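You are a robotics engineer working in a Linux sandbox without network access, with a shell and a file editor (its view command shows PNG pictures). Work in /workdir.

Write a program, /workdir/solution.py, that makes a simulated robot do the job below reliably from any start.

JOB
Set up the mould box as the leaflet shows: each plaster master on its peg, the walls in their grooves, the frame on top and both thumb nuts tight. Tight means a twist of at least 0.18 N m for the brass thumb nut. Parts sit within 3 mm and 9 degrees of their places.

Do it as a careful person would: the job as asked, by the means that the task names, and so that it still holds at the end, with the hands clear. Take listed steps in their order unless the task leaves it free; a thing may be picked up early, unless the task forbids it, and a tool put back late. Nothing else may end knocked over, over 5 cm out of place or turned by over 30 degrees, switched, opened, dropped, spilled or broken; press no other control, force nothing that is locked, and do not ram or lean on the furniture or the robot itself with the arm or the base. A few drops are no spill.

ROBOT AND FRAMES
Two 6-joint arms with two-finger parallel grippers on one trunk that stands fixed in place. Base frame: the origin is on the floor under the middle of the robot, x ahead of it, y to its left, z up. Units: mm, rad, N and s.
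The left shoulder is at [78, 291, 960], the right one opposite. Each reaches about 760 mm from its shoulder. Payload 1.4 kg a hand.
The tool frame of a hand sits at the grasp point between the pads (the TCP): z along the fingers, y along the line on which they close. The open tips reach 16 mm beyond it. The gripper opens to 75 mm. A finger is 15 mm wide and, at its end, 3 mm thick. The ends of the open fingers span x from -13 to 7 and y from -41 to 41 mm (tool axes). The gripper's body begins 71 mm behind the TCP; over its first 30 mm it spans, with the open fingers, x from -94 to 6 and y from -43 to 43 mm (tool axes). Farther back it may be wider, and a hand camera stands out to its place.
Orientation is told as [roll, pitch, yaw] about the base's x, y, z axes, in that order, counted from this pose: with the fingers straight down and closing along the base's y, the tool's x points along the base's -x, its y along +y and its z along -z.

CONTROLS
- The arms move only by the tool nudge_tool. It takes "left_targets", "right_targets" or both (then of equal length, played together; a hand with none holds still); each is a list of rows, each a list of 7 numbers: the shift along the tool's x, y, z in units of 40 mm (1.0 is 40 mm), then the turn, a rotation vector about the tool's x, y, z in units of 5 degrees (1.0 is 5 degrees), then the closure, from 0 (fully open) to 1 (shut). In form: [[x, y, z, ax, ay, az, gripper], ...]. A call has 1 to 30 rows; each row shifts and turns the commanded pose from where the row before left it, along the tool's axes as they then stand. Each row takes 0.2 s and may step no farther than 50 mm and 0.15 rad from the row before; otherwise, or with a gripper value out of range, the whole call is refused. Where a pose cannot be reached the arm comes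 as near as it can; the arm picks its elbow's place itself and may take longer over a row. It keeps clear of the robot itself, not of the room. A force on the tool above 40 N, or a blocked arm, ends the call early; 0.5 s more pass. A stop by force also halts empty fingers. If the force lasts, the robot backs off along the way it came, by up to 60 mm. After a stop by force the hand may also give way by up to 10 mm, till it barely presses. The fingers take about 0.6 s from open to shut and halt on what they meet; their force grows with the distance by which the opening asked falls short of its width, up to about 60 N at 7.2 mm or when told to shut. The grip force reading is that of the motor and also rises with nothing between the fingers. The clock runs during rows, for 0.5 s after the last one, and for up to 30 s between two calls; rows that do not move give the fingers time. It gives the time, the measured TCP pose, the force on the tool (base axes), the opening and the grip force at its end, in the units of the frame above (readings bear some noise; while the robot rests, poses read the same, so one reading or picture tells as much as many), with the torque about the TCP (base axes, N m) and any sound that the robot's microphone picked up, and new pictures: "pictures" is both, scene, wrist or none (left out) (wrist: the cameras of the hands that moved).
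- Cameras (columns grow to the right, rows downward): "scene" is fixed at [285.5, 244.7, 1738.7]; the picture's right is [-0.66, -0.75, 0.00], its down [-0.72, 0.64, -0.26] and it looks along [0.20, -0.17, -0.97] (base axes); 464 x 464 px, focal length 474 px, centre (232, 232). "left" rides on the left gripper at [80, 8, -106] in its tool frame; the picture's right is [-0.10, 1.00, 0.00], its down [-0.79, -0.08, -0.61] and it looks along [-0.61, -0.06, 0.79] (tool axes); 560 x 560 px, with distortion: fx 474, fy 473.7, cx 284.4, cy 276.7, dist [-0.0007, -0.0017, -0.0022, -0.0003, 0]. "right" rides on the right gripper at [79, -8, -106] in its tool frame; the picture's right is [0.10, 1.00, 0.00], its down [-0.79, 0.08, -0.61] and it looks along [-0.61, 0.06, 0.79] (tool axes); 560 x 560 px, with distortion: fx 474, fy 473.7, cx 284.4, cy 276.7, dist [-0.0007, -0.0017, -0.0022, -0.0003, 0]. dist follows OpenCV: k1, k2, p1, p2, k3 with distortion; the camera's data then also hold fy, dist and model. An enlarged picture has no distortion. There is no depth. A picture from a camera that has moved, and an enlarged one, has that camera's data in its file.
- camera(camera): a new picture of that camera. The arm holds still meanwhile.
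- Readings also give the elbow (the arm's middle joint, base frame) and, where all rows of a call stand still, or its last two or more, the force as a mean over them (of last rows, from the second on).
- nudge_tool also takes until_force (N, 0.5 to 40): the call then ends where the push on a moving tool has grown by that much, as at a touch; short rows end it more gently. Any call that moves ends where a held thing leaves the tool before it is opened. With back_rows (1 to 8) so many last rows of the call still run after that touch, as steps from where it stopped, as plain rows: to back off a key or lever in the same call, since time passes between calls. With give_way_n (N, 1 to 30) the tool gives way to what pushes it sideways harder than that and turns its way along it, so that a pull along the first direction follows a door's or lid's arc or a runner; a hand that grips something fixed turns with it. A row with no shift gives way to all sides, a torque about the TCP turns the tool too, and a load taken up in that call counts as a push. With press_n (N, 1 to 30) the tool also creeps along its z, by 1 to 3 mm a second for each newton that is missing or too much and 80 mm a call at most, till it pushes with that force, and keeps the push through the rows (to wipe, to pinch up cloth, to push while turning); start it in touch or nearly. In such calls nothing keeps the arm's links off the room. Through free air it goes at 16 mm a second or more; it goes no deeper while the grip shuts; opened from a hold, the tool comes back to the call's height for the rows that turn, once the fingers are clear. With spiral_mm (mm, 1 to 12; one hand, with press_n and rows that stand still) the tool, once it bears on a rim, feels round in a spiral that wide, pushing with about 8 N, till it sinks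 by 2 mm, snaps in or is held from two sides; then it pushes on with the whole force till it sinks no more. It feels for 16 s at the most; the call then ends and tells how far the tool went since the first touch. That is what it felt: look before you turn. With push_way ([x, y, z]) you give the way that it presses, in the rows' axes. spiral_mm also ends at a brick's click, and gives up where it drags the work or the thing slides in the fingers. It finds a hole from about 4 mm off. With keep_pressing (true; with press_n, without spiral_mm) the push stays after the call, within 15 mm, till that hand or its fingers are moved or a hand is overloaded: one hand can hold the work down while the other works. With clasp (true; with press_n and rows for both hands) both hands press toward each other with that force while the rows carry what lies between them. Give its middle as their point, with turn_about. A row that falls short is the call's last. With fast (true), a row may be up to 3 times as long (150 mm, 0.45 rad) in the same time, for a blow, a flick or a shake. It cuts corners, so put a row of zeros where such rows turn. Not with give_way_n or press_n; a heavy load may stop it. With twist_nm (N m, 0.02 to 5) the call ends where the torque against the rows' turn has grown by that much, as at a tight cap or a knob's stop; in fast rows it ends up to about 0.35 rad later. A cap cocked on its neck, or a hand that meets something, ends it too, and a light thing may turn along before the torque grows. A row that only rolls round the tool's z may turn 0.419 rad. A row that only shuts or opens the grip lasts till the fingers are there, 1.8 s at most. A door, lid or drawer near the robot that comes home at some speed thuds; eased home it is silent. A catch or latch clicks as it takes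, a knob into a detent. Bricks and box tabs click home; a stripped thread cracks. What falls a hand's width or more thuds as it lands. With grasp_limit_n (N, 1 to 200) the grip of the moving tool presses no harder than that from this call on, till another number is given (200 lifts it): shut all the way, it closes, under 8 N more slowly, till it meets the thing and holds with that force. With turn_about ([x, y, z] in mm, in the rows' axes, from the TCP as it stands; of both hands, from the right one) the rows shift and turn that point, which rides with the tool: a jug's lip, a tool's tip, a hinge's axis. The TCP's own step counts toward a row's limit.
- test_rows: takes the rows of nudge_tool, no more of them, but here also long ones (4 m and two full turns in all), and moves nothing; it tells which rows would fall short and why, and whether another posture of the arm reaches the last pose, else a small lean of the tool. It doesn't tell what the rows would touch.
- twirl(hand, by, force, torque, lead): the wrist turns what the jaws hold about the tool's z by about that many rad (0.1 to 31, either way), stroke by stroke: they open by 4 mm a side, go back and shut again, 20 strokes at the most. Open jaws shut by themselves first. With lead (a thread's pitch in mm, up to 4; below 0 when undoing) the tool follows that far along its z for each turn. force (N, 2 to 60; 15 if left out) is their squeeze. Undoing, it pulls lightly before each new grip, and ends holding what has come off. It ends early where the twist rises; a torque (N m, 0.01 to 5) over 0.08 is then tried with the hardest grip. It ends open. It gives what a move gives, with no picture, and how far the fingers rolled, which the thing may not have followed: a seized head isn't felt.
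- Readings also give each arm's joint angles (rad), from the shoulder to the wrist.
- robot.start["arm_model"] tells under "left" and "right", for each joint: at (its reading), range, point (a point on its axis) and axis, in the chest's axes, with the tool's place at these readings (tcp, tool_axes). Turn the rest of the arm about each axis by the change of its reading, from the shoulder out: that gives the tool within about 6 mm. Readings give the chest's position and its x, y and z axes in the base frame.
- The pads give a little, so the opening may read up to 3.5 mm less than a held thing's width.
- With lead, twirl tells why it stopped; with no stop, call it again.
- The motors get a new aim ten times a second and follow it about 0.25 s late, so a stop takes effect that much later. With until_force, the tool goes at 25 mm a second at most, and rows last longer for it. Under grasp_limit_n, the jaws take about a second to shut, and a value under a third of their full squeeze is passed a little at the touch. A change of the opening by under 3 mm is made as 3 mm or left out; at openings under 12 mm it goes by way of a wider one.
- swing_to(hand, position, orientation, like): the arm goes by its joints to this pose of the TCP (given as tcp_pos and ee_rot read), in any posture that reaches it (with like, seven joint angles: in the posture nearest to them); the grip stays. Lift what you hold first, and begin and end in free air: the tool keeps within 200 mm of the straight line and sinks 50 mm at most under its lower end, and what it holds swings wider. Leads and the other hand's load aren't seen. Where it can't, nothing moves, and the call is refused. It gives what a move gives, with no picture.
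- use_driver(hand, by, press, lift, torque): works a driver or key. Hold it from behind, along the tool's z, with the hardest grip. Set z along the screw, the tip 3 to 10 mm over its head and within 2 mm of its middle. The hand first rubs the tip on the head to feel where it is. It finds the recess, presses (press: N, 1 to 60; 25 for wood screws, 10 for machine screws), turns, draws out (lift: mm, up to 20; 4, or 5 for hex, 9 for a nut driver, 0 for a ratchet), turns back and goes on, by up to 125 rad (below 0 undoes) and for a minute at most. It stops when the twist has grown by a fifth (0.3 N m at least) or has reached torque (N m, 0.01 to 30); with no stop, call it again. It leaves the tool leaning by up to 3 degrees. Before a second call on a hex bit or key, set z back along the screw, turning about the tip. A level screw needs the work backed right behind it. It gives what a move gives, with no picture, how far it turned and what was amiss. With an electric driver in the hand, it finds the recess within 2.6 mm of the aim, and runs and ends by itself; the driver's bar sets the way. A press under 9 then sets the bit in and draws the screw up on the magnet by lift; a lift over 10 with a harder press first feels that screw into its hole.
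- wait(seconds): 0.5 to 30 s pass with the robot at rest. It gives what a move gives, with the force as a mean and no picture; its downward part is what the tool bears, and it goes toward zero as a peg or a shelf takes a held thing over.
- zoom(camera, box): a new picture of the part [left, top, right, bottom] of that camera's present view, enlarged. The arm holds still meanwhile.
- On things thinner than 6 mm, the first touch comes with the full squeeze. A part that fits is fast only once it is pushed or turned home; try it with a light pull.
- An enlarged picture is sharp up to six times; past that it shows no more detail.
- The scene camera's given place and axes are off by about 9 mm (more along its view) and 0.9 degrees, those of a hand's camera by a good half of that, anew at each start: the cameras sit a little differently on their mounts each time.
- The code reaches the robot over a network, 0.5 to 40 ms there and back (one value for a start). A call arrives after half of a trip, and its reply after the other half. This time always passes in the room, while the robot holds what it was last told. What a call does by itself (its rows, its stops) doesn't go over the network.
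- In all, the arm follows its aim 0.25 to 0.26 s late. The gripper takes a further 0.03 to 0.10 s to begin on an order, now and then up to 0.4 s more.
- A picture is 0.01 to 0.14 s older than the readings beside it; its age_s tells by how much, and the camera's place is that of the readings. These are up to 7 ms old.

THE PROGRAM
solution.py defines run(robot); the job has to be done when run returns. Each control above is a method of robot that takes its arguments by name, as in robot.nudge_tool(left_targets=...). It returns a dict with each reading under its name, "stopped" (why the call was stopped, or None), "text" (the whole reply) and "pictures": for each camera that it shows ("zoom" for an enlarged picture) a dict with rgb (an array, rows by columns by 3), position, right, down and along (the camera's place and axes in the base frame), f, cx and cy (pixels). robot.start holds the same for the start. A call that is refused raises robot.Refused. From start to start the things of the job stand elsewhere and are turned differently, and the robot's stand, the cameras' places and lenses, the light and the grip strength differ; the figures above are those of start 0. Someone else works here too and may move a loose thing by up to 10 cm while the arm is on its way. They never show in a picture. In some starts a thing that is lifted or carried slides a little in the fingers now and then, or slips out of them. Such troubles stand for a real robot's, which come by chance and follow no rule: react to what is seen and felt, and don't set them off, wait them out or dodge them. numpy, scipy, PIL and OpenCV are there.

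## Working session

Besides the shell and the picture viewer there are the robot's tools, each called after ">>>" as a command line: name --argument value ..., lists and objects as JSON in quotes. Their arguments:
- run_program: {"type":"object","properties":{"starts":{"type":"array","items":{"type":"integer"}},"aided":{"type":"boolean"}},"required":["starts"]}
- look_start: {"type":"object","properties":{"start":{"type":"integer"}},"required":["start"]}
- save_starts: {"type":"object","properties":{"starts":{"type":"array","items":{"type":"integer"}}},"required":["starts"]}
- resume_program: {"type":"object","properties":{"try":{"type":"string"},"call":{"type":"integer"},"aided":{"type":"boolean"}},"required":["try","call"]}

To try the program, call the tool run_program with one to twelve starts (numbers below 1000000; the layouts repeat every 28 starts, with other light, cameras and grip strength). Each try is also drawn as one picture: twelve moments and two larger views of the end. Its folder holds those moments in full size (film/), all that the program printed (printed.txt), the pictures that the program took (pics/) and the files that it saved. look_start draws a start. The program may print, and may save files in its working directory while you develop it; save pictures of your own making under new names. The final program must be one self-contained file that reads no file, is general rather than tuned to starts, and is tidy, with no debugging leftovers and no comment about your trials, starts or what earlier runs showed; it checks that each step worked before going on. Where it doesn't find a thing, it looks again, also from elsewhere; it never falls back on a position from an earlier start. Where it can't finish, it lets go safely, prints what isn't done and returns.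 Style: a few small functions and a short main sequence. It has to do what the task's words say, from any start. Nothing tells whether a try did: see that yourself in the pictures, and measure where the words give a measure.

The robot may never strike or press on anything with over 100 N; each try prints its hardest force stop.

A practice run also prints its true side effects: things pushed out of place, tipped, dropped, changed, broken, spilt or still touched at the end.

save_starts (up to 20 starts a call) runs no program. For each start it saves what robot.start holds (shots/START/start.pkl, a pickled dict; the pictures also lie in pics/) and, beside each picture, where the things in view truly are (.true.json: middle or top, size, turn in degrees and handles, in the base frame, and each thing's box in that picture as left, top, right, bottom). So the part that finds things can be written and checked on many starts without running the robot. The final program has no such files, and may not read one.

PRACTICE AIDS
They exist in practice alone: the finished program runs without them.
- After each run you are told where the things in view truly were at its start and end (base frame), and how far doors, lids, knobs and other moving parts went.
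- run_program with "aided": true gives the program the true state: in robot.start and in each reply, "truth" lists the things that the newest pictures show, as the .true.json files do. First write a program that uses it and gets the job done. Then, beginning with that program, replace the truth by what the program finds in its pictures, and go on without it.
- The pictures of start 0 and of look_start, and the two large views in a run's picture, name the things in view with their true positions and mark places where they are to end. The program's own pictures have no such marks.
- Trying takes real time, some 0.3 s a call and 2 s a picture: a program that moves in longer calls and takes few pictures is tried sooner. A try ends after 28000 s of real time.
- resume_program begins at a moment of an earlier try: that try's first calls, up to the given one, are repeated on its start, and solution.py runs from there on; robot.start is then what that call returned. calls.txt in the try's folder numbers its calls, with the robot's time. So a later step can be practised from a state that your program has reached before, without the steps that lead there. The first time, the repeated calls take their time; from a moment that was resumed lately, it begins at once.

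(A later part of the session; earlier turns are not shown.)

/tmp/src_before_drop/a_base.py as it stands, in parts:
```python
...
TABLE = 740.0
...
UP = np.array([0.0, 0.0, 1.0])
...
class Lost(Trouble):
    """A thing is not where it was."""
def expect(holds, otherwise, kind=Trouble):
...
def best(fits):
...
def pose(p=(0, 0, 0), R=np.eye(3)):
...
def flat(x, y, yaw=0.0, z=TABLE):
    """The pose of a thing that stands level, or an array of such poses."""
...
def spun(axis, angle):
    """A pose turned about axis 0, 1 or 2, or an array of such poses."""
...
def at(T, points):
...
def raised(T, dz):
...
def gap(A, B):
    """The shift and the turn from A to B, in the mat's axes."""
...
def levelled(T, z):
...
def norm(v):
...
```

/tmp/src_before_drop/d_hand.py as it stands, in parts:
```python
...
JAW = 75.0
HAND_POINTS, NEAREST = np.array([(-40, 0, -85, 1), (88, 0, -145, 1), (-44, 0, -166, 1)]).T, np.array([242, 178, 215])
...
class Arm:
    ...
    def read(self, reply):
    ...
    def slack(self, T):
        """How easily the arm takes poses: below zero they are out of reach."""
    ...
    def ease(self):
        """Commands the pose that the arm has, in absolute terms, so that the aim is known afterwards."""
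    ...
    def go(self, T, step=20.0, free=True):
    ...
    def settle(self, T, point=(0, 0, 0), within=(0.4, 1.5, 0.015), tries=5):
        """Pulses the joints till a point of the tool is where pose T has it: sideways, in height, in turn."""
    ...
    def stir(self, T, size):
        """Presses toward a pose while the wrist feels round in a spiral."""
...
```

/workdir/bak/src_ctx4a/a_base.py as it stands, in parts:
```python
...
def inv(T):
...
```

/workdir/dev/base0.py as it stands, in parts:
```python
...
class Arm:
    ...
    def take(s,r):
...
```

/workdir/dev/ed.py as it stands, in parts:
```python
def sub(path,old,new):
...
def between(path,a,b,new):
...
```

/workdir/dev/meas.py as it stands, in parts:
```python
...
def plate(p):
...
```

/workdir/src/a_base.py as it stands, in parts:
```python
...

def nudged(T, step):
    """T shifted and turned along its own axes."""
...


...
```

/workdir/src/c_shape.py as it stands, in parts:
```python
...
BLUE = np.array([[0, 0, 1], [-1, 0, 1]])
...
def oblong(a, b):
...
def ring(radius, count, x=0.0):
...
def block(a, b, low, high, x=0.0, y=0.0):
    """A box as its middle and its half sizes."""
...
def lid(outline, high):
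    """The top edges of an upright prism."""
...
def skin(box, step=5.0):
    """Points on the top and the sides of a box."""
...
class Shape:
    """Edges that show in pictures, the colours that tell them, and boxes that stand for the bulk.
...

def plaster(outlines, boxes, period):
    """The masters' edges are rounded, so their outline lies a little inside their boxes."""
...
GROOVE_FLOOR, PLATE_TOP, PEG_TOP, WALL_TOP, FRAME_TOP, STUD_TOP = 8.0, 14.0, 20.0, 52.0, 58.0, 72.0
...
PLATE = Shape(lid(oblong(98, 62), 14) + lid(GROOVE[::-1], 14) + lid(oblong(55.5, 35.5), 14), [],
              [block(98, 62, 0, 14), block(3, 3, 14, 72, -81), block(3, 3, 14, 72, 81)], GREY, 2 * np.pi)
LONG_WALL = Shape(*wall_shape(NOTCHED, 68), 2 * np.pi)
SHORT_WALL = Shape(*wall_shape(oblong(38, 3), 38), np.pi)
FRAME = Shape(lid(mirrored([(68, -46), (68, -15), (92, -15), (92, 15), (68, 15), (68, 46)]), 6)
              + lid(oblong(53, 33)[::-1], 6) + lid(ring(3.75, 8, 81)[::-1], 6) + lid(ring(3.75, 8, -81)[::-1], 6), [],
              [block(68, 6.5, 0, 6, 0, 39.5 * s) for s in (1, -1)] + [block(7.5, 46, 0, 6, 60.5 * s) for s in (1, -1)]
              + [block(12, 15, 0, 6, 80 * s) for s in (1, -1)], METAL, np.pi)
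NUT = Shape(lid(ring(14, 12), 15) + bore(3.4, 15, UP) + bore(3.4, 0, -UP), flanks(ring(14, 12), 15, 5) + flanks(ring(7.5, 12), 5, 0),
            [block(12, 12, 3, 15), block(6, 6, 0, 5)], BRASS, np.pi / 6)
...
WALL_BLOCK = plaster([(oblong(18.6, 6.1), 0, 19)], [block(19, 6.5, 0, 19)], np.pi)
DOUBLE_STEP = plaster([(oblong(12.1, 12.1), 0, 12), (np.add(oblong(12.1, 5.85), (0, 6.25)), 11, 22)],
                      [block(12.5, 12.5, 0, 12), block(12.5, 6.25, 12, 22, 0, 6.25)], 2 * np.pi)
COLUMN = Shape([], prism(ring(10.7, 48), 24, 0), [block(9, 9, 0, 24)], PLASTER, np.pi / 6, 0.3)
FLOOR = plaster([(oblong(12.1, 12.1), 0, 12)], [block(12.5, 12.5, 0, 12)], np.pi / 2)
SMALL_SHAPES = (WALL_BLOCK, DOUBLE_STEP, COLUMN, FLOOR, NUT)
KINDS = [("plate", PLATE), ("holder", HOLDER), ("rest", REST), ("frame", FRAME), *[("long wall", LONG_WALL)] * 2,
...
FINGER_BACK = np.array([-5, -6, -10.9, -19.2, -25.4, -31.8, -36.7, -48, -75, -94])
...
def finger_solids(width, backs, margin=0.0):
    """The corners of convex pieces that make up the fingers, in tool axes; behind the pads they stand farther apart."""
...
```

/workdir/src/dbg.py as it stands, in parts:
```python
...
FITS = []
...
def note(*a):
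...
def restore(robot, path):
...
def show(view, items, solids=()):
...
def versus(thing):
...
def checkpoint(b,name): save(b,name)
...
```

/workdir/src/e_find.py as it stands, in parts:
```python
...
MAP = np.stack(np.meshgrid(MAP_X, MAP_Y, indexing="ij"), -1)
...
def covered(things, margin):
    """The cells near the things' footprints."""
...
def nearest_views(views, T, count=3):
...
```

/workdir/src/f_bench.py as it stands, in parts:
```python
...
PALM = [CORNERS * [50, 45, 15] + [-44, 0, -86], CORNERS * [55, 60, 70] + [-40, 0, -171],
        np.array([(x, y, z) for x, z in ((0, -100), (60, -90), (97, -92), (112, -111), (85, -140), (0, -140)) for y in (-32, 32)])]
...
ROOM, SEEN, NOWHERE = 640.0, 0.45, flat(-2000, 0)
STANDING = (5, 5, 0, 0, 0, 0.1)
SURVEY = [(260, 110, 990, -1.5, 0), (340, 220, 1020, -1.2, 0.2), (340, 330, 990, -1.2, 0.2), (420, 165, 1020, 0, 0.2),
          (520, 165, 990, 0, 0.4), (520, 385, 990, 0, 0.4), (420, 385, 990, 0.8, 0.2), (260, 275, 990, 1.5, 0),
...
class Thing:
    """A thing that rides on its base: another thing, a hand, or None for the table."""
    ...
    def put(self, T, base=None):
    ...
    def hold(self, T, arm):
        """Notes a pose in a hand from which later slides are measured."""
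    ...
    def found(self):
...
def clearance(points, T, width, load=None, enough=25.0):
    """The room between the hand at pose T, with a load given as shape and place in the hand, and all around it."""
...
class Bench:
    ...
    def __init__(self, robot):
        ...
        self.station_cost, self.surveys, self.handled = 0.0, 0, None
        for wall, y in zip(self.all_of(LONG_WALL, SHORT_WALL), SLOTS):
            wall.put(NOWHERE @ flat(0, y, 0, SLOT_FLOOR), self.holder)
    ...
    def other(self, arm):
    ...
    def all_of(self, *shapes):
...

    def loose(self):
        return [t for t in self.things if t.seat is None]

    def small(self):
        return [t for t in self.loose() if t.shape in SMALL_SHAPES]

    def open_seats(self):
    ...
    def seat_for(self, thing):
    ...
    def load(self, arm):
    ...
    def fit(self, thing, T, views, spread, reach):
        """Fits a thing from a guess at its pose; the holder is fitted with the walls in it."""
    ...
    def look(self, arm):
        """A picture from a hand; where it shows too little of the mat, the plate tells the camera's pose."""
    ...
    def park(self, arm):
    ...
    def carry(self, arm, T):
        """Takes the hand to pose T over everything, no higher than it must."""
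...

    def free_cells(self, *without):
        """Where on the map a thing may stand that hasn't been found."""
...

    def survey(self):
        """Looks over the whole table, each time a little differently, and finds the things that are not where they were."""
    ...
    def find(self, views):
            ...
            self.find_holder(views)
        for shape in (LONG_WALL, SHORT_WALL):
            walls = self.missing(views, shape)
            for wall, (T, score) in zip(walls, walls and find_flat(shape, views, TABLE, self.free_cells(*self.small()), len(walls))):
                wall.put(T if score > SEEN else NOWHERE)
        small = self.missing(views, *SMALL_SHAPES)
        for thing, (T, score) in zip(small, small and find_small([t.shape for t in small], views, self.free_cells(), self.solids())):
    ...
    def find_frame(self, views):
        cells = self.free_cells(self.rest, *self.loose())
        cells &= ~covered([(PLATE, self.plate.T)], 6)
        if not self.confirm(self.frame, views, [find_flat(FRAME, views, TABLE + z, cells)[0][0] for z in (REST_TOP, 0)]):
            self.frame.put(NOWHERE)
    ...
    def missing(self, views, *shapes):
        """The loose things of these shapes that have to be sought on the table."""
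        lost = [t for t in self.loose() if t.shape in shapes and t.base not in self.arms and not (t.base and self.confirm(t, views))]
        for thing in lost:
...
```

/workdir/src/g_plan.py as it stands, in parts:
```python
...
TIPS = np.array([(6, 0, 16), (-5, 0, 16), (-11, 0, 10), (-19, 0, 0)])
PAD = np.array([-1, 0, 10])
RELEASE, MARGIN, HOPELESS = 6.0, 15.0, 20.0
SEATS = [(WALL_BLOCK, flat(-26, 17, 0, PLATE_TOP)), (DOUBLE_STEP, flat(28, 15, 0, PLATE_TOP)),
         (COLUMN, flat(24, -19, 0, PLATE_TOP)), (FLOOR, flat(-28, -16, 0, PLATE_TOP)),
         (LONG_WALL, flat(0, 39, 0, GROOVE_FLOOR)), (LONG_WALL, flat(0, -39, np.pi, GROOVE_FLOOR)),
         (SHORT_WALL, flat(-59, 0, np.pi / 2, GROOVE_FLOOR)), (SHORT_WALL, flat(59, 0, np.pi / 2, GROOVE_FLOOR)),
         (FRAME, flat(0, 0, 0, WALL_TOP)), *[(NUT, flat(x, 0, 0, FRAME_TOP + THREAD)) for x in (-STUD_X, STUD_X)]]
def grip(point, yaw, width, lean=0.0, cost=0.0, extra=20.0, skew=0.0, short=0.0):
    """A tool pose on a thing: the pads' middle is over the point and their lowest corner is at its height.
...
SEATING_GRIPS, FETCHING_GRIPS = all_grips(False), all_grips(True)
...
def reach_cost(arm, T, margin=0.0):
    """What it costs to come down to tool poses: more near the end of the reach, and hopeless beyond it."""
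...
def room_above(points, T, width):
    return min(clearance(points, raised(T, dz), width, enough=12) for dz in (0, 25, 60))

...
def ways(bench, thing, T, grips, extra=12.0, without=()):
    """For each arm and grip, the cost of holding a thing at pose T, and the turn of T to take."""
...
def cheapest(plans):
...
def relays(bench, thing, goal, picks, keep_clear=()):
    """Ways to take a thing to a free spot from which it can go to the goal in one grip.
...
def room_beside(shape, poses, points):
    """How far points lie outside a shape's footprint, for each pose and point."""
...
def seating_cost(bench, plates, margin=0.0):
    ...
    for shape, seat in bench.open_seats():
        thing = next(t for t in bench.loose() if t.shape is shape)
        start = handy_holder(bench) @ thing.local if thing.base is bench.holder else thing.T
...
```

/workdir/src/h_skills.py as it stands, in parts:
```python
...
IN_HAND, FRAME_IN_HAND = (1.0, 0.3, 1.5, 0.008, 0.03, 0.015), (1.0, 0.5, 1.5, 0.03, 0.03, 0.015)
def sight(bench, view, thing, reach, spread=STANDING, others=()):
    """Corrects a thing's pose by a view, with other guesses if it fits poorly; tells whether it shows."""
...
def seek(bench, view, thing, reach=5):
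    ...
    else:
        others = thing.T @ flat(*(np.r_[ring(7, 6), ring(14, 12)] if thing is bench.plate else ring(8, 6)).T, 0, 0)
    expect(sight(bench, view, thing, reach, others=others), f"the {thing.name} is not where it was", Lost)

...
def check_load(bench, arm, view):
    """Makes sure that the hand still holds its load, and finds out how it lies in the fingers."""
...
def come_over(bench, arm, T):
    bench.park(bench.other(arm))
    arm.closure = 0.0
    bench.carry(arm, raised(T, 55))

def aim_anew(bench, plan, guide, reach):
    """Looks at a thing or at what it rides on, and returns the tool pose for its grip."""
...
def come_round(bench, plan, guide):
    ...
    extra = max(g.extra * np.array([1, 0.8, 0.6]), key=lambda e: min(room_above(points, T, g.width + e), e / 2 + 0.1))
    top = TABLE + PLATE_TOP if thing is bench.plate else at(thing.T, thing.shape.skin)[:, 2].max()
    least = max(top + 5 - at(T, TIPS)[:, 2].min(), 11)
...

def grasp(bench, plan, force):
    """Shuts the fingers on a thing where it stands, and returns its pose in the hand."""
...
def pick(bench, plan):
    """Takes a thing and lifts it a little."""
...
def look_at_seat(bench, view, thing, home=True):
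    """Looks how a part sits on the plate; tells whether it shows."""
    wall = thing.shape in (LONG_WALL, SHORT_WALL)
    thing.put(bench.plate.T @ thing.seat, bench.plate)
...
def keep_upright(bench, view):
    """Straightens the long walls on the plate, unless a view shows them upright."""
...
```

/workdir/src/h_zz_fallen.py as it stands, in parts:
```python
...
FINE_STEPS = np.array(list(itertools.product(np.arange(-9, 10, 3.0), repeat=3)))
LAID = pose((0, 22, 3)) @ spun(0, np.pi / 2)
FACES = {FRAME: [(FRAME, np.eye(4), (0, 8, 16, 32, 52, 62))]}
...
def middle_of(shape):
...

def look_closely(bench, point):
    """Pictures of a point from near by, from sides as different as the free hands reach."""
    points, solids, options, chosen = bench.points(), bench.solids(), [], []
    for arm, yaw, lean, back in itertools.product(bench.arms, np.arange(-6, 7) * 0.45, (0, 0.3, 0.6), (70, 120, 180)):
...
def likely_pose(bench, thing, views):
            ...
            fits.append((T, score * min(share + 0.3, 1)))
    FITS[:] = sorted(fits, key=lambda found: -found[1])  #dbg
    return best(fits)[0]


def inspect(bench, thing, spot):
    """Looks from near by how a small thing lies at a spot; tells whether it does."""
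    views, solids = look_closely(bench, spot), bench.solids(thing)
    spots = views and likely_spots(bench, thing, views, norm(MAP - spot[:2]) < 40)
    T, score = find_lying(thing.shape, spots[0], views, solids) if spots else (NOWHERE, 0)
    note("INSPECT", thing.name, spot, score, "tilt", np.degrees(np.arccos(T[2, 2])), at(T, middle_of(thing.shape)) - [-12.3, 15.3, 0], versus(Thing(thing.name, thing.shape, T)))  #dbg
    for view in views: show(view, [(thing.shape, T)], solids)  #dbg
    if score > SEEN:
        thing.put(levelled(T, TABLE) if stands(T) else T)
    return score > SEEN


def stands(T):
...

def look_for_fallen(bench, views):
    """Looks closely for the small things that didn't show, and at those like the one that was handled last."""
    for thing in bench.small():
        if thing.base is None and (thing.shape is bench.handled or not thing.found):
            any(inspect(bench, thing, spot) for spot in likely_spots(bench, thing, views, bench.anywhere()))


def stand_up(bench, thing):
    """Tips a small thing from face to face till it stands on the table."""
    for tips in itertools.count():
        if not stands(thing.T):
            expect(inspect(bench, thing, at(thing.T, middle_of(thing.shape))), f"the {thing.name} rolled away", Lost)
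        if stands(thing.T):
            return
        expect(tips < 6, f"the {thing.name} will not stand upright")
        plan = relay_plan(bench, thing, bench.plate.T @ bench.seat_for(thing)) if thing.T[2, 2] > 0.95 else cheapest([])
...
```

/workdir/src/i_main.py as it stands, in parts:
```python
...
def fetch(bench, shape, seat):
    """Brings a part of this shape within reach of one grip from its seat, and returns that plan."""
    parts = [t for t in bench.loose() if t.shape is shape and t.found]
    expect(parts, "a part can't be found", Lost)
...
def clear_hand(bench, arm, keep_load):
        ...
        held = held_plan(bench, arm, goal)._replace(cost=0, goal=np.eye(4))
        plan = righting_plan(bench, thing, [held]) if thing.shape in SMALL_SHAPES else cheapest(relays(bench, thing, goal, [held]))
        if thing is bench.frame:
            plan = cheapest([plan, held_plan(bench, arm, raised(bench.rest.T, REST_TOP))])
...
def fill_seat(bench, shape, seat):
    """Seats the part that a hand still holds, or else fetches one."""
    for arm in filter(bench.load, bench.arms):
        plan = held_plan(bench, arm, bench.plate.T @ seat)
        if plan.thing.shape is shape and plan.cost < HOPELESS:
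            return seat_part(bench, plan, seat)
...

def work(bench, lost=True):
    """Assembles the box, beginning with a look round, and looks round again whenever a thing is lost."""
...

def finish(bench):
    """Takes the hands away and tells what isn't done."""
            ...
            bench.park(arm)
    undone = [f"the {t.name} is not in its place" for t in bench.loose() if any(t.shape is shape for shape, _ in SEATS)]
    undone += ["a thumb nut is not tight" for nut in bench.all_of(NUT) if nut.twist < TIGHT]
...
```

```bash
cd /workdir && cat dev/ed.py dev/lib.py dev/t30.py dev/t26.py dev/t28.py | head -150; ls runs | tail -30; nproc
```

```text
def sub(path,old,new):
    path='/workdir/src/'+path;s=open(path).read();assert s.count(old)>=1,(path,old);open(path,'w').write(s.replace(old,new))
def between(path,a,b,new):
    path='/workdir/src/'+path;s=open(path).read();i=s.index(a);j=s.index(b,i+1) if b else len(s);open(path,'w').write(s[:i]+new+s[j:])
import sys,glob,pickle,cv2,numpy as np,os,time
exec(''.join(open(f).read() for f in sorted(glob.glob('/workdir/src/[a-z]_*.py'))))
np.set_printoptions(precision=2, suppress=True, linewidth=200)
def note(*a): pass
def versus(*a): return ""
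def load(R,n):
    d=pickle.load(open(f'{R}/v{n:03d}.pkl','rb'));K=d['K'];T=d['T']
    v=View(dict(rgb=cv2.imread(f'{R}/v{n:03d}.png')[:,:,::-1].copy(),f=K[0,0],fy=K[1,1],cx=K[0,2]+.5,cy=K[1,2]+.5,dist=d['dist'],position=T[:3,3],right=T[:3,0],down=T[:3,1],along=T[:3,2]))
    v.d=d;v.n=n;v.width=d['width'];return v
def tri(obs):
    A=np.zeros((3,3));b=np.zeros(3);L=[]
    for v,p in obs:
        d=v.T[:3,:3]@v.rays([p])[0];d/=norm(d);M=np.eye(3)-np.outer(d,d);A+=M;b+=M@v.T[:3,3];L.append((M,v.T[:3,3]))
    X=np.linalg.solve(A,b);return X,np.array([norm(M@(X-c)) for M,c in L])
def rect(v,T,x0,x1,y0,y1,s):
    X,Y=np.meshgrid(np.arange(x0,x1,1/s),np.arange(y1,y0,-1/s))
    P=at(T,np.stack([X,Y,0*X],-1));u=v.project(P)
    return cv2.remap(v.rgb,u.astype('f4'),None,cv2.INTER_CUBIC)[:,:,::-1].copy()
sys.path.insert(0,'/workdir/dev')
from pl import *

def overlay(v,items,solids=(),box=None,k=1):
    im=v.rgb[:,:,::-1].copy();o=np.zeros(2)
    if box is not None:
        o=np.array(box[:2]).astype(int).clip(0,560-box[2]);im=im[o[1]:o[1]+box[2],o[0]:o[0]+box[2]]
    im=cv2.resize(im,None,fx=k,fy=k,interpolation=cv2.INTER_CUBIC)
    for sh,T in items:
        for q in (v.project(at(T,sh.edges[visible_edges(sh,T,v,solids),0]))-o+.5)*k-.5: cv2.circle(im,tuple((q*16).round().astype(int).tolist()),10,(0,0,255),-1,cv2.LINE_AA,4)
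    return im
def dbg_funcs():
    src=open('/workdir/src/dbg.py').read();a=src.index('def restore');b=src.index('def show')
    exec(src[a:b],globals())
dbg_funcs();_MOVES=[]
exec(open('/workdir/dev/t26.py').read().split("if __name__")[0])
ims=[]
for r in sys.argv[2:]:
    b,vs=survey_state('/workdir/runs/'+r);print(r,[(t.name,(t.T[:3,3]-[-12.3,15.3,0]).round(),t.base is not None) for t in b.things[3:8]])
    for t in b.things[3:8]:
        if t.base is None:
            t0=time.time();FITS=[];likely_pose(b,t,vs);F=FITS;last=None;n=0
            for T,s in F:
                m=at(T,middle_of(t.shape))
                if last is None or min(norm(m-l) for l in last)>8:
                    print('  ',t.name,round(s,2),(m-[-12.3,15.3,0]).round(),'tilt',np.degrees(np.arccos(T[2,2])).round(),'%.0fs'%(time.time()-t0));last=(last or [])+[m];n+=1
                    if n==3: break
            T=F[0][0];v=nearest_views(vs,T)[0];c=v.project(at(T,middle_of(t.shape))[None])[0];ims.append(overlay(v,[(t.shape,T)],b.solids(t),(c[0]-130,c[1]-130,260),1.2));t.put(T)
tile(ims,6,sys.argv[1])
# offline: candidates from the last survey's views: run:thing-index...
exec(open('/workdir/dev/lib.py').read())
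def survey_state(R,k=-1):
    L=open(R+'/log.txt').read().split('\n');j=[i for i,l in enumerate(L) if 'CHECKPOINT survey' in l or 'CHECKPOINT dropped' in l][k]
    n=int([l for l in L[:j] if ' VIEW' in l][-1].split()[2])+1
    b=restore(None,R+'/ck_%s.pkl'%L[j].split()[0]);vs=[load(R,k) for k in range(n-18,n)]
    for v in vs: v.hide_hand(getattr(b,v.d['name']).mount,v.width);mat_pose(v)
    if 'dropped' in L[j]: b.find(vs)
    return b,vs
if __name__=='__main__':
  for a in sys.argv[1:]:
    r,*ks=a.split(':');b,vs=survey_state('/workdir/runs/'+r);print(r)
    for k in map(int,ks):
        t=b.things[k]
        note=lambda *a:print(' ',t.name,(t.T[:3,3]-[-12.3,15.3,0]).round(),a[1])
        likely_spots(b,t,vs,b.free_cells(*b.things));note=lambda *a:0
# planner only: how many tips till a dropped small thing stands
exec(open('/workdir/dev/lib.py').read())
CK=[f for f in sorted(glob.glob('/workdir/runs/043_*/log.txt'))]
def states():
    for f in CK:
        for l in open(f):
            if 'CHECKPOINT picked' in l and any(k in l for k in ('block','step','column','floor','nut')): yield f[:-7]+'ck_%s.pkl'%l.split()[0]
S=list(states())
for seed in range(int(sys.argv[1]),int(sys.argv[2])):
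    r=np.random.default_rng(seed);f=S[r.integers(len(S))];b=restore(None,f);t=[t for t in b.things if t.base in b.arms][0];p0=t.T[:2,3];p1=(b.plate.T@b.seat_for(t))[:2,3]
    rest=(ON_SIDE+ON_SIDE+UPSIDE_DOWN)[r.integers(10)];U=rest@pose(-middle_of(t.shape));U=raised(U,-at(U,corners_of(t.shape))[:,2].min())
    for _ in range(500):
        T=flat(*(p0+(p1-p0)*r.uniform()+r.normal(0,30,2)),r.uniform(0,7))@U;c=at(T,corners_of(t.shape));m=at(T,middle_of(t.shape))
        loc=at(inv(T),b.points(t))-middle_of(t.shape);room=(abs(loc)-np.array(EXTENTS[t.shape])/2).max(1).min()
        if room>0 and room<(4 if seed%2 else 99) and m[0]>b.mat[0,0] and not any(room_beside(u.shape,u.T,m[None])<0 for u in (b.plate,b.holder,b.rest)): break
    t.put(T);out=[];t0=time.time()
    for k in range(5):
        p=righting_plan(b,t,list(pinches(b,t)))
        if not p.arm: out.append('STUCK');break
        out.append('%s w%d %.0f>%.0f c%.0f'%(p.arm.name[0],p.grip.width,np.degrees(np.arccos(-(p.start@p.grip.T)[2,2])),np.degrees(np.arccos(-min((p.goal@p.grip.T)[2,2],1).clip(-1))),p.cost))
        R=p.goal[:3,:3];k=abs(R[2]).argmax();a=R[:,k]*np.sign(R[2,k]);w=np.cross(a,UP);m=at(p.goal,middle_of(t.shape))
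        T=pose(m,rot(w/max(norm(w),1e-9)*np.arcsin(min(norm(w),1)))@R)@pose(-middle_of(t.shape));t.put(raised(T,TABLE-at(T,corners_of(t.shape))[:,2].min()))
        if stands(t.T): break
    else: out.append('LOOP')
    print(seed,f.split('start')[1][:-4],t.name,'side' if abs(rest[2,2])<.5 else 'over',m[:2].round(),'room %.0f'%room,' | '.join(out),'%.0fs'%(time.time()-t0),flush=True)
037_start53
037_start55
037_start57
037_start58
037_start59
037_start60
037_start61
037_start62
037_start63
037_start64
038_start53
039_start53
040_start53
041_start53
042_start53
043_start53
043_start55
043_start65
043_start66
043_start67
043_start68
043_start69
043_start70
043_start71
043_start72
044_start0
044_start10
044_start15
044_start3
045_start67
2
```

```bash
cd /workdir && cp -r src /tmp/src_before_handover && cat > dev/t31.py <<'E'
exec(open('/workdir/dev/lib.py').read())
b=restore(None,sorted(glob.glob('/workdir/runs/043_start53/ck_*.pkl'))[0])
def hand_points(width):
    return np.concatenate([np.linspace(a, b, 9) for s in PALM + finger_solids(width, FINGER_BACK) for a, b in itertools.combinations(s, 2)])
HP=hand_points(44)
x,y,z,yaw,roll=(a.ravel() for a in np.meshgrid(np.arange(280,460,40),np.arange(-80,100,40),[880,920],np.arange(24)*np.pi/12,np.array([-1,1])[:,None]*[0.5,0.65,0.8,0.95,1.1]))
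M=flat(x,y,yaw,z)@spun(0,roll)
for wall in (LONG_WALL,SHORT_WALL):
  for face,xs,gy in itertools.product((0,np.pi),(1,-1),(0,np.pi)):
    U=LAID@spun(2,face);G=inv(U)@grip((xs*(wall.size[0]-8),0,1),gy,44).T
    for tk in [SEATING_GRIPS[wall][0].T]+([grip((dx,0,28),0,6).T for dx in (-7,7)] if wall is SHORT_WALL else []):
        P=at(raised(G,900),HP);room=min(clearance(P,raised(tk,900+h),w) for h,w in ((0,26),(25,26),(55,75)))
        out=[]
        for giver in b.arms:
            tk_arm=b.other(giver);A,B=M@G,M@tk
            s=np.minimum(giver.slack(A),np.minimum(tk_arm.slack(B),tk_arm.slack(B@pose(-UP*55))))
            s=np.minimum(s,np.minimum(giver.side*(A@[-44,0,-166,1])[:,1],-giver.side*(B@[-44,0,-166,1])[:,1])-40)
            s[(A[:,2,2]>-.4)|(B[:,2,2]>-.4)]=-99
            k=s.argmax();out.append('%s s%.0f (%d,%d,%d y%.0f r%.0f)'%(giver.name[0],s[k],x[k],y[k],z[k],np.degrees(yaw[k]),np.degrees(roll[k])))
        print(wall.size[0],'giver at',G[:3,3].round(),'x',G[0,0].round(),'taker',tk[0,3].round(),'x',tk[0,0].round(),'room %.1f'%room,*out)
E
python3 dev/t31.py
```

```text
68.0 giver at [59. 14. 22.] x -1.0 taker 6.0 x 1.0 room 25.0 l s27 (320,0,880 y330 r29) r s25 (400,40,880 y165 r29)
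68.0 giver at [61. 14. 22.] x 1.0 taker 6.0 x 1.0 room 15.4 l s-46 (280,-40,880 y45 r63) r s88 (400,-40,880 y195 r54)
68.0 giver at [-61.  14.  22.] x -1.0 taker 6.0 x 1.0 room 5.9 l s39 (400,40,880 y330 r63) r s43 (280,0,880 y150 r37)
68.0 giver at [-59.  14.  22.] x 1.0 taker 6.0 x 1.0 room 15.4 l s-33 (320,0,880 y300 r29) r s93 (280,0,880 y165 r46)
68.0 giver at [-59. -14.  22.] x 1.0 taker 6.0 x 1.0 room 15.4 l s93 (280,0,880 y195 r-46) r s-30 (360,0,880 y60 r-37)
68.0 giver at [-61. -14.  22.] x -1.0 taker 6.0 x 1.0 room 5.9 l s48 (280,40,880 y210 r-54) r s59 (400,-40,880 y30 r-63)
68.0 giver at [ 61. -14.  22.] x 1.0 taker 6.0 x 1.0 room 15.4 l s88 (360,40,880 y165 r-54) r s-58 (280,80,880 y300 r-46)
68.0 giver at [ 59. -14.  22.] x -1.0 taker 6.0 x 1.0 room 25.0 l s34 (400,0,880 y195 r-37) r s39 (360,-80,880 y15 r-63)
38.0 giver at [29. 14. 22.] x -1.0 taker -1.0 x -1.0 room -2.4 l s87 (320,0,880 y0 r37) r s-39 (360,-40,880 y225 r29)
38.0 giver at [29. 14. 22.] x -1.0 taker -8.0 x -1.0 room 2.0 l s87 (320,0,880 y0 r37) r s-36 (360,-40,880 y225 r29)
38.0 giver at [29. 14. 22.] x -1.0 taker 6.0 x -1.0 room -2.9 l s87 (320,0,880 y0 r37) r s-41 (360,0,880 y240 r37)
38.0 giver at [31. 14. 22.] x 1.0 taker -1.0 x -1.0 room -2.9 l s46 (320,-40,880 y15 r29) r s49 (360,0,880 y210 r37)
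38.0 giver at [31. 14. 22.] x 1.0 taker -8.0 x -1.0 room -2.9 l s46 (320,-40,880 y15 r29) r s52 (360,0,880 y210 r37)
38.0 giver at [31. 14. 22.] x 1.0 taker 6.0 x -1.0 room -2.9 l s46 (320,-40,880 y15 r29) r s48 (400,0,880 y210 r46)
38.0 giver at [-31.  14.  22.] x -1.0 taker -1.0 x -1.0 room 0.9 l s87 (360,0,880 y0 r37) r s-48 (280,0,880 y180 r29)
38.0 giver at [-31.  14.  22.] x -1.0 taker -8.0 x -1.0 room -2.9 l s87 (360,0,880 y0 r37) r s-48 (280,0,880 y180 r29)
38.0 giver at [-31.  14.  22.] x -1.0 taker 6.0 x -1.0 room 5.5 l s87 (360,0,880 y0 r37) r s-48 (280,0,880 y180 r29)
38.0 giver at [-29.  14.  22.] x 1.0 taker -1.0 x -1.0 room 16.0 l s44 (360,0,880 y15 r29) r s41 (360,-80,880 y195 r63)
38.0 giver at [-29.  14.  22.] x 1.0 taker -8.0 x -1.0 room 9.0 l s44 (360,0,880 y15 r29) r s38 (360,-80,880 y195 r63)
38.0 giver at [-29.  14.  22.] x 1.0 taker 6.0 x -1.0 room 23.0 l s44 (360,0,880 y15 r29) r s43 (360,-80,880 y195 r63)
38.0 giver at [-29. -14.  22.] x 1.0 taker -1.0 x -1.0 room 16.0 l s29 (360,40,880 y150 r-46) r s26 (360,40,880 y345 r-29)
38.0 giver at [-29. -14.  22.] x 1.0 taker -8.0 x -1.0 room 9.0 l s32 (360,40,880 y150 r-46) r s26 (360,40,880 y345 r-29)
38.0 giver at [-29. -14.  22.] x 1.0 taker 6.0 x -1.0 room 23.0 l s28 (360,0,880 y150 r-37) r s26 (360,40,880 y345 r-29)
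38.0 giver at [-31. -14.  22.] x -1.0 taker -1.0 x -1.0 room 0.9 l s-46 (280,-40,880 y225 r-63) r s87 (360,0,880 y0 r-37)
38.0 giver at [-31. -14.  22.] x -1.0 taker -8.0 x -1.0 room -2.9 l s-48 (280,-40,880 y225 r-63) r s87 (360,0,880 y0 r-37)
38.0 giver at [-31. -14.  22.] x -1.0 taker 6.0 x -1.0 room 5.5 l s-45 (280,-40,880 y225 r-63) r s87 (360,0,880 y0 r-37)
38.0 giver at [ 31. -14.  22.] x 1.0 taker -1.0 x -1.0 room -2.9 l s40 (400,40,880 y150 r-63) r s43 (320,0,880 y330 r-37)
38.0 giver at [ 31. -14.  22.] x 1.0 taker -8.0 x -1.0 room -2.9 l s38 (400,40,880 y150 r-63) r s43 (320,0,880 y330 r-37)
38.0 giver at [ 31. -14.  22.] x 1.0 taker 6.0 x -1.0 room -2.9 l s43 (400,40,880 y150 r-63) r s39 (280,-40,920 y330 r-54)
38.0 giver at [ 29. -14.  22.] x -1.0 taker -1.0 x -1.0 room -2.4 l s-36 (280,-40,880 y165 r-29) r s87 (320,0,880 y0 r-37)
38.0 giver at [ 29. -14.  22.] x -1.0 taker -8.0 x -1.0 room 2.0 l s-36 (280,-40,880 y165 r-29) r s87 (320,0,880 y0 r-37)
38.0 giver at [ 29. -14.  22.] x -1.0 taker 6.0 x -1.0 room -2.9 l s-37 (280,-40,920 y165 r-29) r s87 (320,0,880 y0 r-37)
```

```bash
cd /workdir && cat > /tmp/p1.py <<'E'
exec(open('/workdir/dev/ed.py').read())
sub('a_base.py','''def nudged(T, step):''','''def upward(T):
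    """The steepest way up in the plane between the fingers of a tool at pose T."""
    way = UP - T[2, 1] * T[:3, 1]
    return way / norm(way)


def drawn_back(T, distance):
    return pose(upward(T) * distance) @ T


def nudged(T, step):''')
sub('g_plan.py','clearance(points, raised(T, dz), width, enough=12) for dz in (0, 25, 60))','clearance(points, drawn_back(T, way), width, enough=12) for way in (0, 25, 60))')
sub('f_bench.py','''STANDING = (5, 5, 0, 0, 0, 0.1)
''','''STANDING, HELD_OUT = (5, 5, 0, 0, 0, 0.1), (4, 4, 4, 0.04, 0.04, 0.04)
''')
between('f_bench.py','    def free_cells(','    def survey(','''    def free_cells(self, *without, off_mat=8):
        """Where on the map a thing may stand that hasn't been found."""
        cells = ((MAP > self.mat[0] - off_mat) & (MAP < self.mat[1] + [100, off_mat])).all(2)
        cells &= (abs((MAP - self.leaflet[:2, 3]) @ self.leaflet[:2, :2] - [200, 0]) > [205, 225]).any(2)
        return cells & ~covered([(t.shape, t.T) for t in self.things if t not in without], 6)

    def anywhere(self):
        """Where on the map a fallen thing may lie."""
        return self.free_cells(*self.things, off_mat=32) & (MAP[..., 0] < 730)

''')
between('f_bench.py','        for shape in (LONG_WALL, SHORT_WALL):\n            walls','        small = self.missing','''        self.missing(views, *WALLS)
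''')
sub('c_shape.py','SMALL_SHAPES = (WALL_BLOCK, DOUBLE_STEP, COLUMN, FLOOR, NUT)','SMALL_SHAPES, WALLS = (WALL_BLOCK, DOUBLE_STEP, COLUMN, FLOOR, NUT), (LONG_WALL, SHORT_WALL)')
sub('f_bench.py','self.all_of(LONG_WALL, SHORT_WALL)','self.all_of(*WALLS)')
sub('h_skills.py','wall = thing.shape in (LONG_WALL, SHORT_WALL)','wall = thing.shape in WALLS')
sub('f_bench.py','''    def loose(self):
        return [t for t in self.things if t.seat is None]

    def small(self):
        return [t for t in self.loose() if t.shape in SMALL_SHAPES]
''','''    def loose(self, *shapes):
        """The parts of these shapes, or of any, that are not yet in their seats."""
        return [t for t in self.all_of(*shapes or [shape for shape, _ in SEATS]) if t.seat is None]

    def small(self):
        return self.loose(*SMALL_SHAPES)
''')
sub('f_bench.py','lost = [t for t in self.loose() if t.shape in shapes and t.base','lost = [t for t in self.loose(*shapes) if t.base')
sub('f_bench.py','''        cells = self.free_cells(self.rest, *self.loose())
        cells &= ~covered([(PLATE, self.plate.T)], 6)
''','''        cells = self.free_cells(self.rest, self.holder, *self.loose())
''')
sub('g_plan.py','thing = next(t for t in bench.loose() if t.shape is shape)','thing = bench.loose(shape)[0]')
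sub('i_main.py','parts = [t for t in bench.loose() if t.shape is shape and t.found]','''parts = [t for t in bench.loose(shape) if t.found]
    parts = [t for t in parts if t.base is None] or parts''')
sub('i_main.py',' for t in bench.loose() if any(t.shape is shape for shape, _ in SEATS)]',' for t in bench.loose()]')

# seeing and grasping along a tilted tool
sub('h_skills.py','''        others = thing.T @ flat(*(np.r_[ring(7, 6), ring(14, 12)] if thing is bench.plate else ring(8, 6)).T, 0, 0)
    expect(sight(bench, view, thing, reach, others=others), f"the {thing.name} is not where it was", Lost)''','''        others = flat(*(np.r_[ring(7, 6), ring(14, 12)] if thing is bench.plate else ring(8, 6)).T, 0, 0) @ thing.T
    spread = HELD_OUT if thing.base in bench.arms else STANDING
    expect(sight(bench, view, thing, reach, spread, others), f"the {thing.name} is not where it was", Lost)''')
sub('h_skills.py','''    bench.park(bench.other(arm))
    arm.closure = 0.0
    bench.carry(arm, raised(T, 55))''','''    if not bench.load(bench.other(arm)):
        bench.park(bench.other(arm))
    arm.closure = 0.0
    bench.carry(arm, drawn_back(T, 55))''')
between('h_skills.py','    top = TABLE + PLATE_TOP if thing is bench.plate','def grasp(','''    body = thing.shape.skin[thing.shape.skin[:, 2] <= PLATE_TOP] if thing is bench.plate else thing.shape.skin
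    least = max((at(thing.T, body) @ upward(T)).max() + 5 - (at(T, TIPS) @ upward(T)).min(), 11)
    height = next((h for h in np.arange(least, 32, 7) if clearance(points, drawn_back(T, h), g.width + extra) > 7), 32)
    arm.closure = 1 - min(g.width + extra, JAW) / JAW
    arm.go(drawn_back(T, height), 12)
    arm.settle(drawn_back(T, height), PAD, (1.5, 4.0, 0.03), 3)
    T = aim_anew(bench, plan, guide, 3)
    arm.settle(drawn_back(T, height - 2), PAD, (min(extra / 7, 1.8), 4.0, 0.025), 4)
    arm.go(drawn_back(T, 1), 5)
    if thing is bench.plate and gap(T, arm.tool)[2] > 2.5:
        arm.stir(raised(T, -2), 0.03)
    arm.settle(T, PAD, (1.8, 1.3, 0.03), 3)


''')

# fallen things
between('h_zz_fallen.py','LAID = pose','TILTS = ','''LAID = pose((0, 22, 3)) @ spun(0, np.pi / 2) @ spun(2, np.array([0, np.pi]))
FACES = {wall: [(wall, np.eye(4), (0, 10, 19)), (slab(wall.size[0], 22), LAID[0], (0, 10, 20, 34, 48))] for wall in WALLS}
FACES[FRAME] = [(FRAME, np.eye(4), (0, 8, 16, 32, 52, 62))]
''')
sub('c_shape.py','''def plaster(outlines''','''def slab(a, b):
    """A wall that lies flat."""
    return Shape(lid(oblong(a, b), 6), [], [block(a, b, 0, 6)], BLUE, np.pi)


def plaster(outlines''')
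sub('h_zz_fallen.py','''def look_closely(bench, point):
    """Pictures of a point from near by, from sides as different as the free hands reach."""
    points, solids, options, chosen = bench.points(), bench.solids(), [], []''','''def look_closely(bench, thing, point):
    """Pictures of a thing at a point from near by, from sides as different as the free hands reach."""
    points, solids, options, chosen = bench.points(), bench.solids(thing), [], []''')
sub('h_zz_fallen.py','look_closely(bench, spot)','look_closely(bench, thing, spot)')
sub('h_zz_fallen.py','''    FITS[:] = sorted(fits, key=lambda found: -found[1])  #dbg
    return best(fits)[0]
''','''    FITS[:] = sorted(fits, key=lambda found: -found[1])  #dbg
    note("  likely", [(*(at(T, middle_of(thing.shape)) - [-12.3, 15.3, 0]).round().tolist(), round(s, 2)) for T, s in FITS[:4]])  #dbg
    return best(fits)[0]


def inspect_large(bench, thing, views):
    """Finds how the frame or a wall lies, and makes sure from near by."""
    thing.put(likely_pose(bench, thing, views))
    views = look_closely(bench, thing, at(thing.T, middle_of(thing.shape))) + nearest_views(views, thing.T, 2)
    T, score = best(fit_freely(bench, thing, thing.T @ spun(2, turn), views, 5) for turn in (0, np.pi))
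    lowest = at(T, thing.shape.edges[:, 0])[:, 2].min() - 6 * (thing is bench.frame)
    thing.put(raised(T, max(TABLE - lowest, 0)) if score > SEEN else NOWHERE)
    note("INSPECT", thing.name, score, "tilt", np.degrees(np.arccos(T[2, 2])), at(T, middle_of(thing.shape)) - [-12.3, 15.3, 0], lowest, versus(Thing(thing.name, thing.shape, T)))  #dbg
    for view in views: show(view, [(thing.shape, T)], bench.solids(thing))  #dbg
''')
between('h_zz_fallen.py','def look_for_fallen','def stand_up','''def look_for_fallen(bench, views):
    """Looks closely for the parts that didn't show, and at those like the one that was handled last."""
    for thing in bench.loose():
        if thing.base is None and (thing.shape is bench.handled or not thing.found):
            if thing.shape in SMALL_SHAPES:
                any(inspect(bench, thing, spot) for spot in likely_spots(bench, thing, views, bench.anywhere()))
            else:
                inspect_large(bench, thing, views)


''')
sub('h_zz_fallen.py','''        if stands(thing.T):
            return
''','''        if stands(thing.T):
            return thing.put(levelled(thing.T, TABLE))
''')
open('/workdir/src/h_zzz_handover.py','w').write('''

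# ---------------------------------------------------------------- raising a fallen wall

def edge_grips(wall):
    """Grips across the height of a wall that lies flat."""
    grips = [grip((x * (wall.size[0] - 7), 0, z), yaw, 44, lean, cost + (x * x < 1))
             for x in (-1, -0.5, 0, 0.5, 1) for yaw in (0, np.pi) for lean in (0, 0.45) for z, cost in ((-4, 0), (0.8, 0.5), (2.2, 2))]
    return [g._replace(T=inv(U) @ g.T, held=inv(U) @ g.T, extra=14.0) for U in LAID for g in grips]


EDGE_GRIPS = {wall: edge_grips(wall) for wall in WALLS}
TAKING_GRIPS = {**SEATING_GRIPS, SHORT_WALL: [grip((x, 0, 28), 0, 6, 0, abs(x) / 10) for x in (0, -6, -11)]}
HAND_ON_WALL = np.concatenate([np.linspace(a, b, 9) for solid in PALM + finger_solids(44, FINGER_BACK)
                               for a, b in itertools.combinations(solid, 2)])
MEETINGS = np.array([flat(x, y, yaw, 900) @ spun(0, roll) for x in (300, 340, 380) for y in (-30, 15, 60)
                     for yaw in np.arange(24) * np.pi / 12 for roll in (-0.9, -0.75, -0.6, 0.6, 0.75, 0.9)])


def lies(thing):
    return thing.shape in WALLS and thing.base is None and abs(thing.T[2, 1]) > 0.7


def meeting(give, take):
    """The taker's plan with the wall at the pose at which both hands reach it best, each from its own side."""
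    hand, tool = at(raised(give.grip.T, 900), HAND_ON_WALL), raised(take.grip.T, 900)
    room = min(clearance(hand, drawn_back(tool, way), width) for way, width in ((0, 26), (25, 26), (55, JAW)))
    costs = give.cost + take.cost + (8 * np.exp(-room / 4) if room > 4 else HOPELESS)
    for arm, tools in ((plan.arm, MEETINGS @ plan.grip.T) for plan in (give, take)):
        own_side = arm.side * (tools @ HAND_POINTS[:, 2])[:, 1] > 60
        costs = costs + reach_cost(arm, tools, MARGIN) + 4 * np.exp(-arm.slack(tools).clip(0) / 50) + HOPELESS * ~own_side
    return take._replace(cost=costs.min(), start=MEETINGS[costs.argmin()])


def hand_over(bench, give, take):
    """One hand lifts a wall by its edges and holds it out, and the other takes it by its faces."""
    wall, fixed = give.thing, bench.fixed
    note("HAND OVER", give.cost, take.cost, give.arm.name, give.grip.T[:3, 3], take.grip.T[:3, 3], take.start[:3, 3])  #dbg
    pick(bench, give)
    bench.carry(give.arm, take.start @ inv(wall.local))
    check_load(bench, give.arm, bench.look(give.arm))
    bench.fixed = np.r_[fixed, at(give.arm.tool, HAND_ON_WALL)]
    try:
        held = grasp(bench, take._replace(start=wall.T), 45)
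    finally:
        bench.fixed = fixed
    wall.hold(take.arm.tool @ held, take.arm)
    give.arm.ease()
    give.arm.grip(JAW)
    give.arm.go(drawn_back(give.arm.tool, 70), 12)
    bench.park(give.arm)
    view = bench.look(take.arm)
    wall.hold(best(bench.fit(wall, wall.T @ spun(2, turn), [view], IN_HAND, 2.5) for turn in (0, np.pi))[0], take.arm)
    check_load(bench, take.arm, view)


def raise_wall(bench, wall):
    """Gets a wall that lies flat into a grip by its faces; where its ends aren't free, it is laid elsewhere first."""
    goal = bench.plate.T @ bench.seat_for(wall)
    for _ in range(2):
        either_way_up = wall.T, wall.T @ pose(UP * 44) @ spun(1, np.pi)
        gives = sorted((way for T in either_way_up for way in ways(bench, wall, T, EDGE_GRIPS)), key=lambda way: way.cost)
        gives = [give for give in gives[:30] if give.cost < HOPELESS]
        takes = [take._replace(cost=min(take.cost, 6)) for take in ways(bench, wall, goal, TAKING_GRIPS, RELEASE)]
        pairs = [(give, meeting(give, take)) for give in gives for take in takes if take.arm is not give.arm]
        if cheapest(take for _, take in pairs).cost < HOPELESS + 5:
            return hand_over(bench, *min(pairs, key=lambda pair: pair[1].cost))
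        relay(bench, cheapest(relays(bench, wall, goal, [give._replace(goal=U) for give in gives[:4] for U in LAID])))
    raise Lost(f"a fallen {wall.name} is out of reach")
''')
sub('i_main.py','''        plan = righting_plan(bench, thing, [held]) if thing.shape in SMALL_SHAPES else cheapest(relays(bench, thing, goal, [held]))
''','''        laid = [held._replace(cost=HOPELESS, goal=U) for U in LAID if thing.shape in WALLS]
        plan = righting_plan(bench, thing, [held]) if thing.shape in SMALL_SHAPES else cheapest(relays(bench, thing, goal, [held, *laid]))
''')
sub('i_main.py','''    """Seats the part that a hand still holds, or else fetches one."""
''','''    """Seats the part that a hand still holds, or else fetches one."""
    if any(map(lies, bench.loose(shape))) and not any(map(bench.load, bench.arms)):
        raise_wall(bench, next(filter(lies, bench.loose(shape))))
''')
between('i_main.py','def work(','def finish(','''def recover(bench, keep_load, lost):
    """Frees the hands after a trouble, looks round if a thing is lost, and stands up walls that may have been pushed."""
    for arm in bench.arms:
        clear_hand(bench, arm, keep_load)
    if lost:
        look_for_fallen(bench, bench.survey())
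        checkpoint(bench, "survey")  #dbg
    middles = np.array([at(t.T, middle_of(t.shape)) for t in bench.loose()] + [NOWHERE[:3, 3]])
    if bench.frame.seat is None and not any(map(bench.load, bench.arms)) and room_beside(PLATE, bench.plate.T, middles).min() > 0:
        keep_upright(bench, None)


def work(bench, lost=True):
    """Assembles the box, beginning with a look round, and looks round again whenever a thing is lost."""
    failed_at = []
    while len(failed_at) < MOST_TROUBLES:
        try:
            for arm in bench.arms if failed_at else ():
                clear_hand(bench, arm, failed_at.count(failed_at[-1]) % 2)
            if lost:
                look_for_fallen(bench, bench.survey())
                lost = False
                checkpoint(bench, "survey")  #dbg
            if bench.frame.seat is None and not any(t.base in bench.arms or over_plate(bench, t) for t in bench.loose()):
                keep_upright(bench, None)
            return assemble(bench)
        except (Trouble, bench.left.robot.Refused) as trouble:
            note("TROUBLE", str(trouble))  #dbg
            checkpoint(bench, "trouble")  #dbg
            print(f"Trying again: {trouble}.")
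            failed_at.append(len(bench.open_seats()))
            for arm in bench.arms:
                arm.failed.append(arm.sent_to)
            lost = lost or isinstance(trouble, Lost) or failed_at.count(failed_at[-1]) > 1


''')
between('i_main.py','def recover(','def work(','''def over_plate(bench, thing):
    return room_beside(PLATE, bench.plate.T, at(thing.T, [middle_of(thing.shape)]))[0] < 10


''')
E
python3 /tmp/p1.py && cat dev/sim.py | head -80; grep -n "loose()" src/*.py
```

```text
# a bench from the true state, without a robot
exec(open('/workdir/dev/lib.py').read());exec(open('/workdir/dev/truth.py').read())
OFF=np.array([-12.3,15.3])
def ideal(name):
    a=Arm.__new__(Arm);a.name=name;a.side=1 if name=='left' else -1;a.error=np.zeros(15);a.error[6:8]=OFF;a.width=75.;a.failed=[];a.q=a.joints(downward((240,380*a.side,960),0))[0];return a
def bench_of(s,tr=None):
    b=Bench.__new__(Bench);b.arms=b.left,b.right=ideal('left'),ideal('right');tr=tr or truth(s)
    b.things=[Thing(n,sh,NOWHERE) for n,sh in KINDS];b.plate,b.holder,b.rest,b.frame=b.things[:4];b.pulled=b.station_cost=0.
    def P(t,z=TABLE): return flat(*(t['centre'][:2]+OFF),np.radians(t.get('yaw',0)),z)
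    def F(k): return [t for t in tr if k in t['name']]
    b.plate.put(P(F('plate')[0]))
    fr=(F('clamping')+F('rest'))[0];b.rest.put(P(fr));b.frame.put(P(fr,TABLE+14))
    W=F('mould wall');pl=np.array([t['centre'][:2] for t in W])+OFF;L=np.array(['long' in t['name'] for t in W]);x,y=pl[L].mean(0)-pl[~L].mean(0)
    b.holder.put(flat(*pl.mean(0),np.arctan2(-x,y)))
    for w,y in zip(b.all_of(LONG_WALL,SHORT_WALL),SLOTS): w.put(b.holder.T@flat(0,y,0,SLOT_FLOOR),b.holder)
    for k,sh in zip(('wall block','double step','column','floor sq','nut'),SMALL_SHAPES):
        for t,th in zip(F(k),b.all_of(sh)): th.put(P(t))
    near=min(t.T[0,3] for t in b.things if t.T[0,3]>0);b.mat=np.array([[300 if near>335 else 250 if near>285 else 200,-440],[750,610.]])
    far=max(t.T[0,3]+t.shape.size[1] for t in b.things);b.leaflet=flat(max(far+15,b.mat[0,0]+360),170);b.fixed=at(b.leaflet,LEAFLET)
    return b
src/f_bench.py:200:        for thing in (t for t in self.loose() if t.base is self.plate):
src/f_bench.py:224:        cells = self.free_cells(self.rest, self.holder, *self.loose())
src/h_zz_fallen.py:193:    for thing in bench.loose():
src/i_main.py:147:            if bench.frame.seat is None and not any(t.base in bench.arms or over_plate(bench, t) for t in bench.loose()):
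src/i_main.py:166:    undone = [f"the {t.name} is not in its place" for t in bench.loose()]
```

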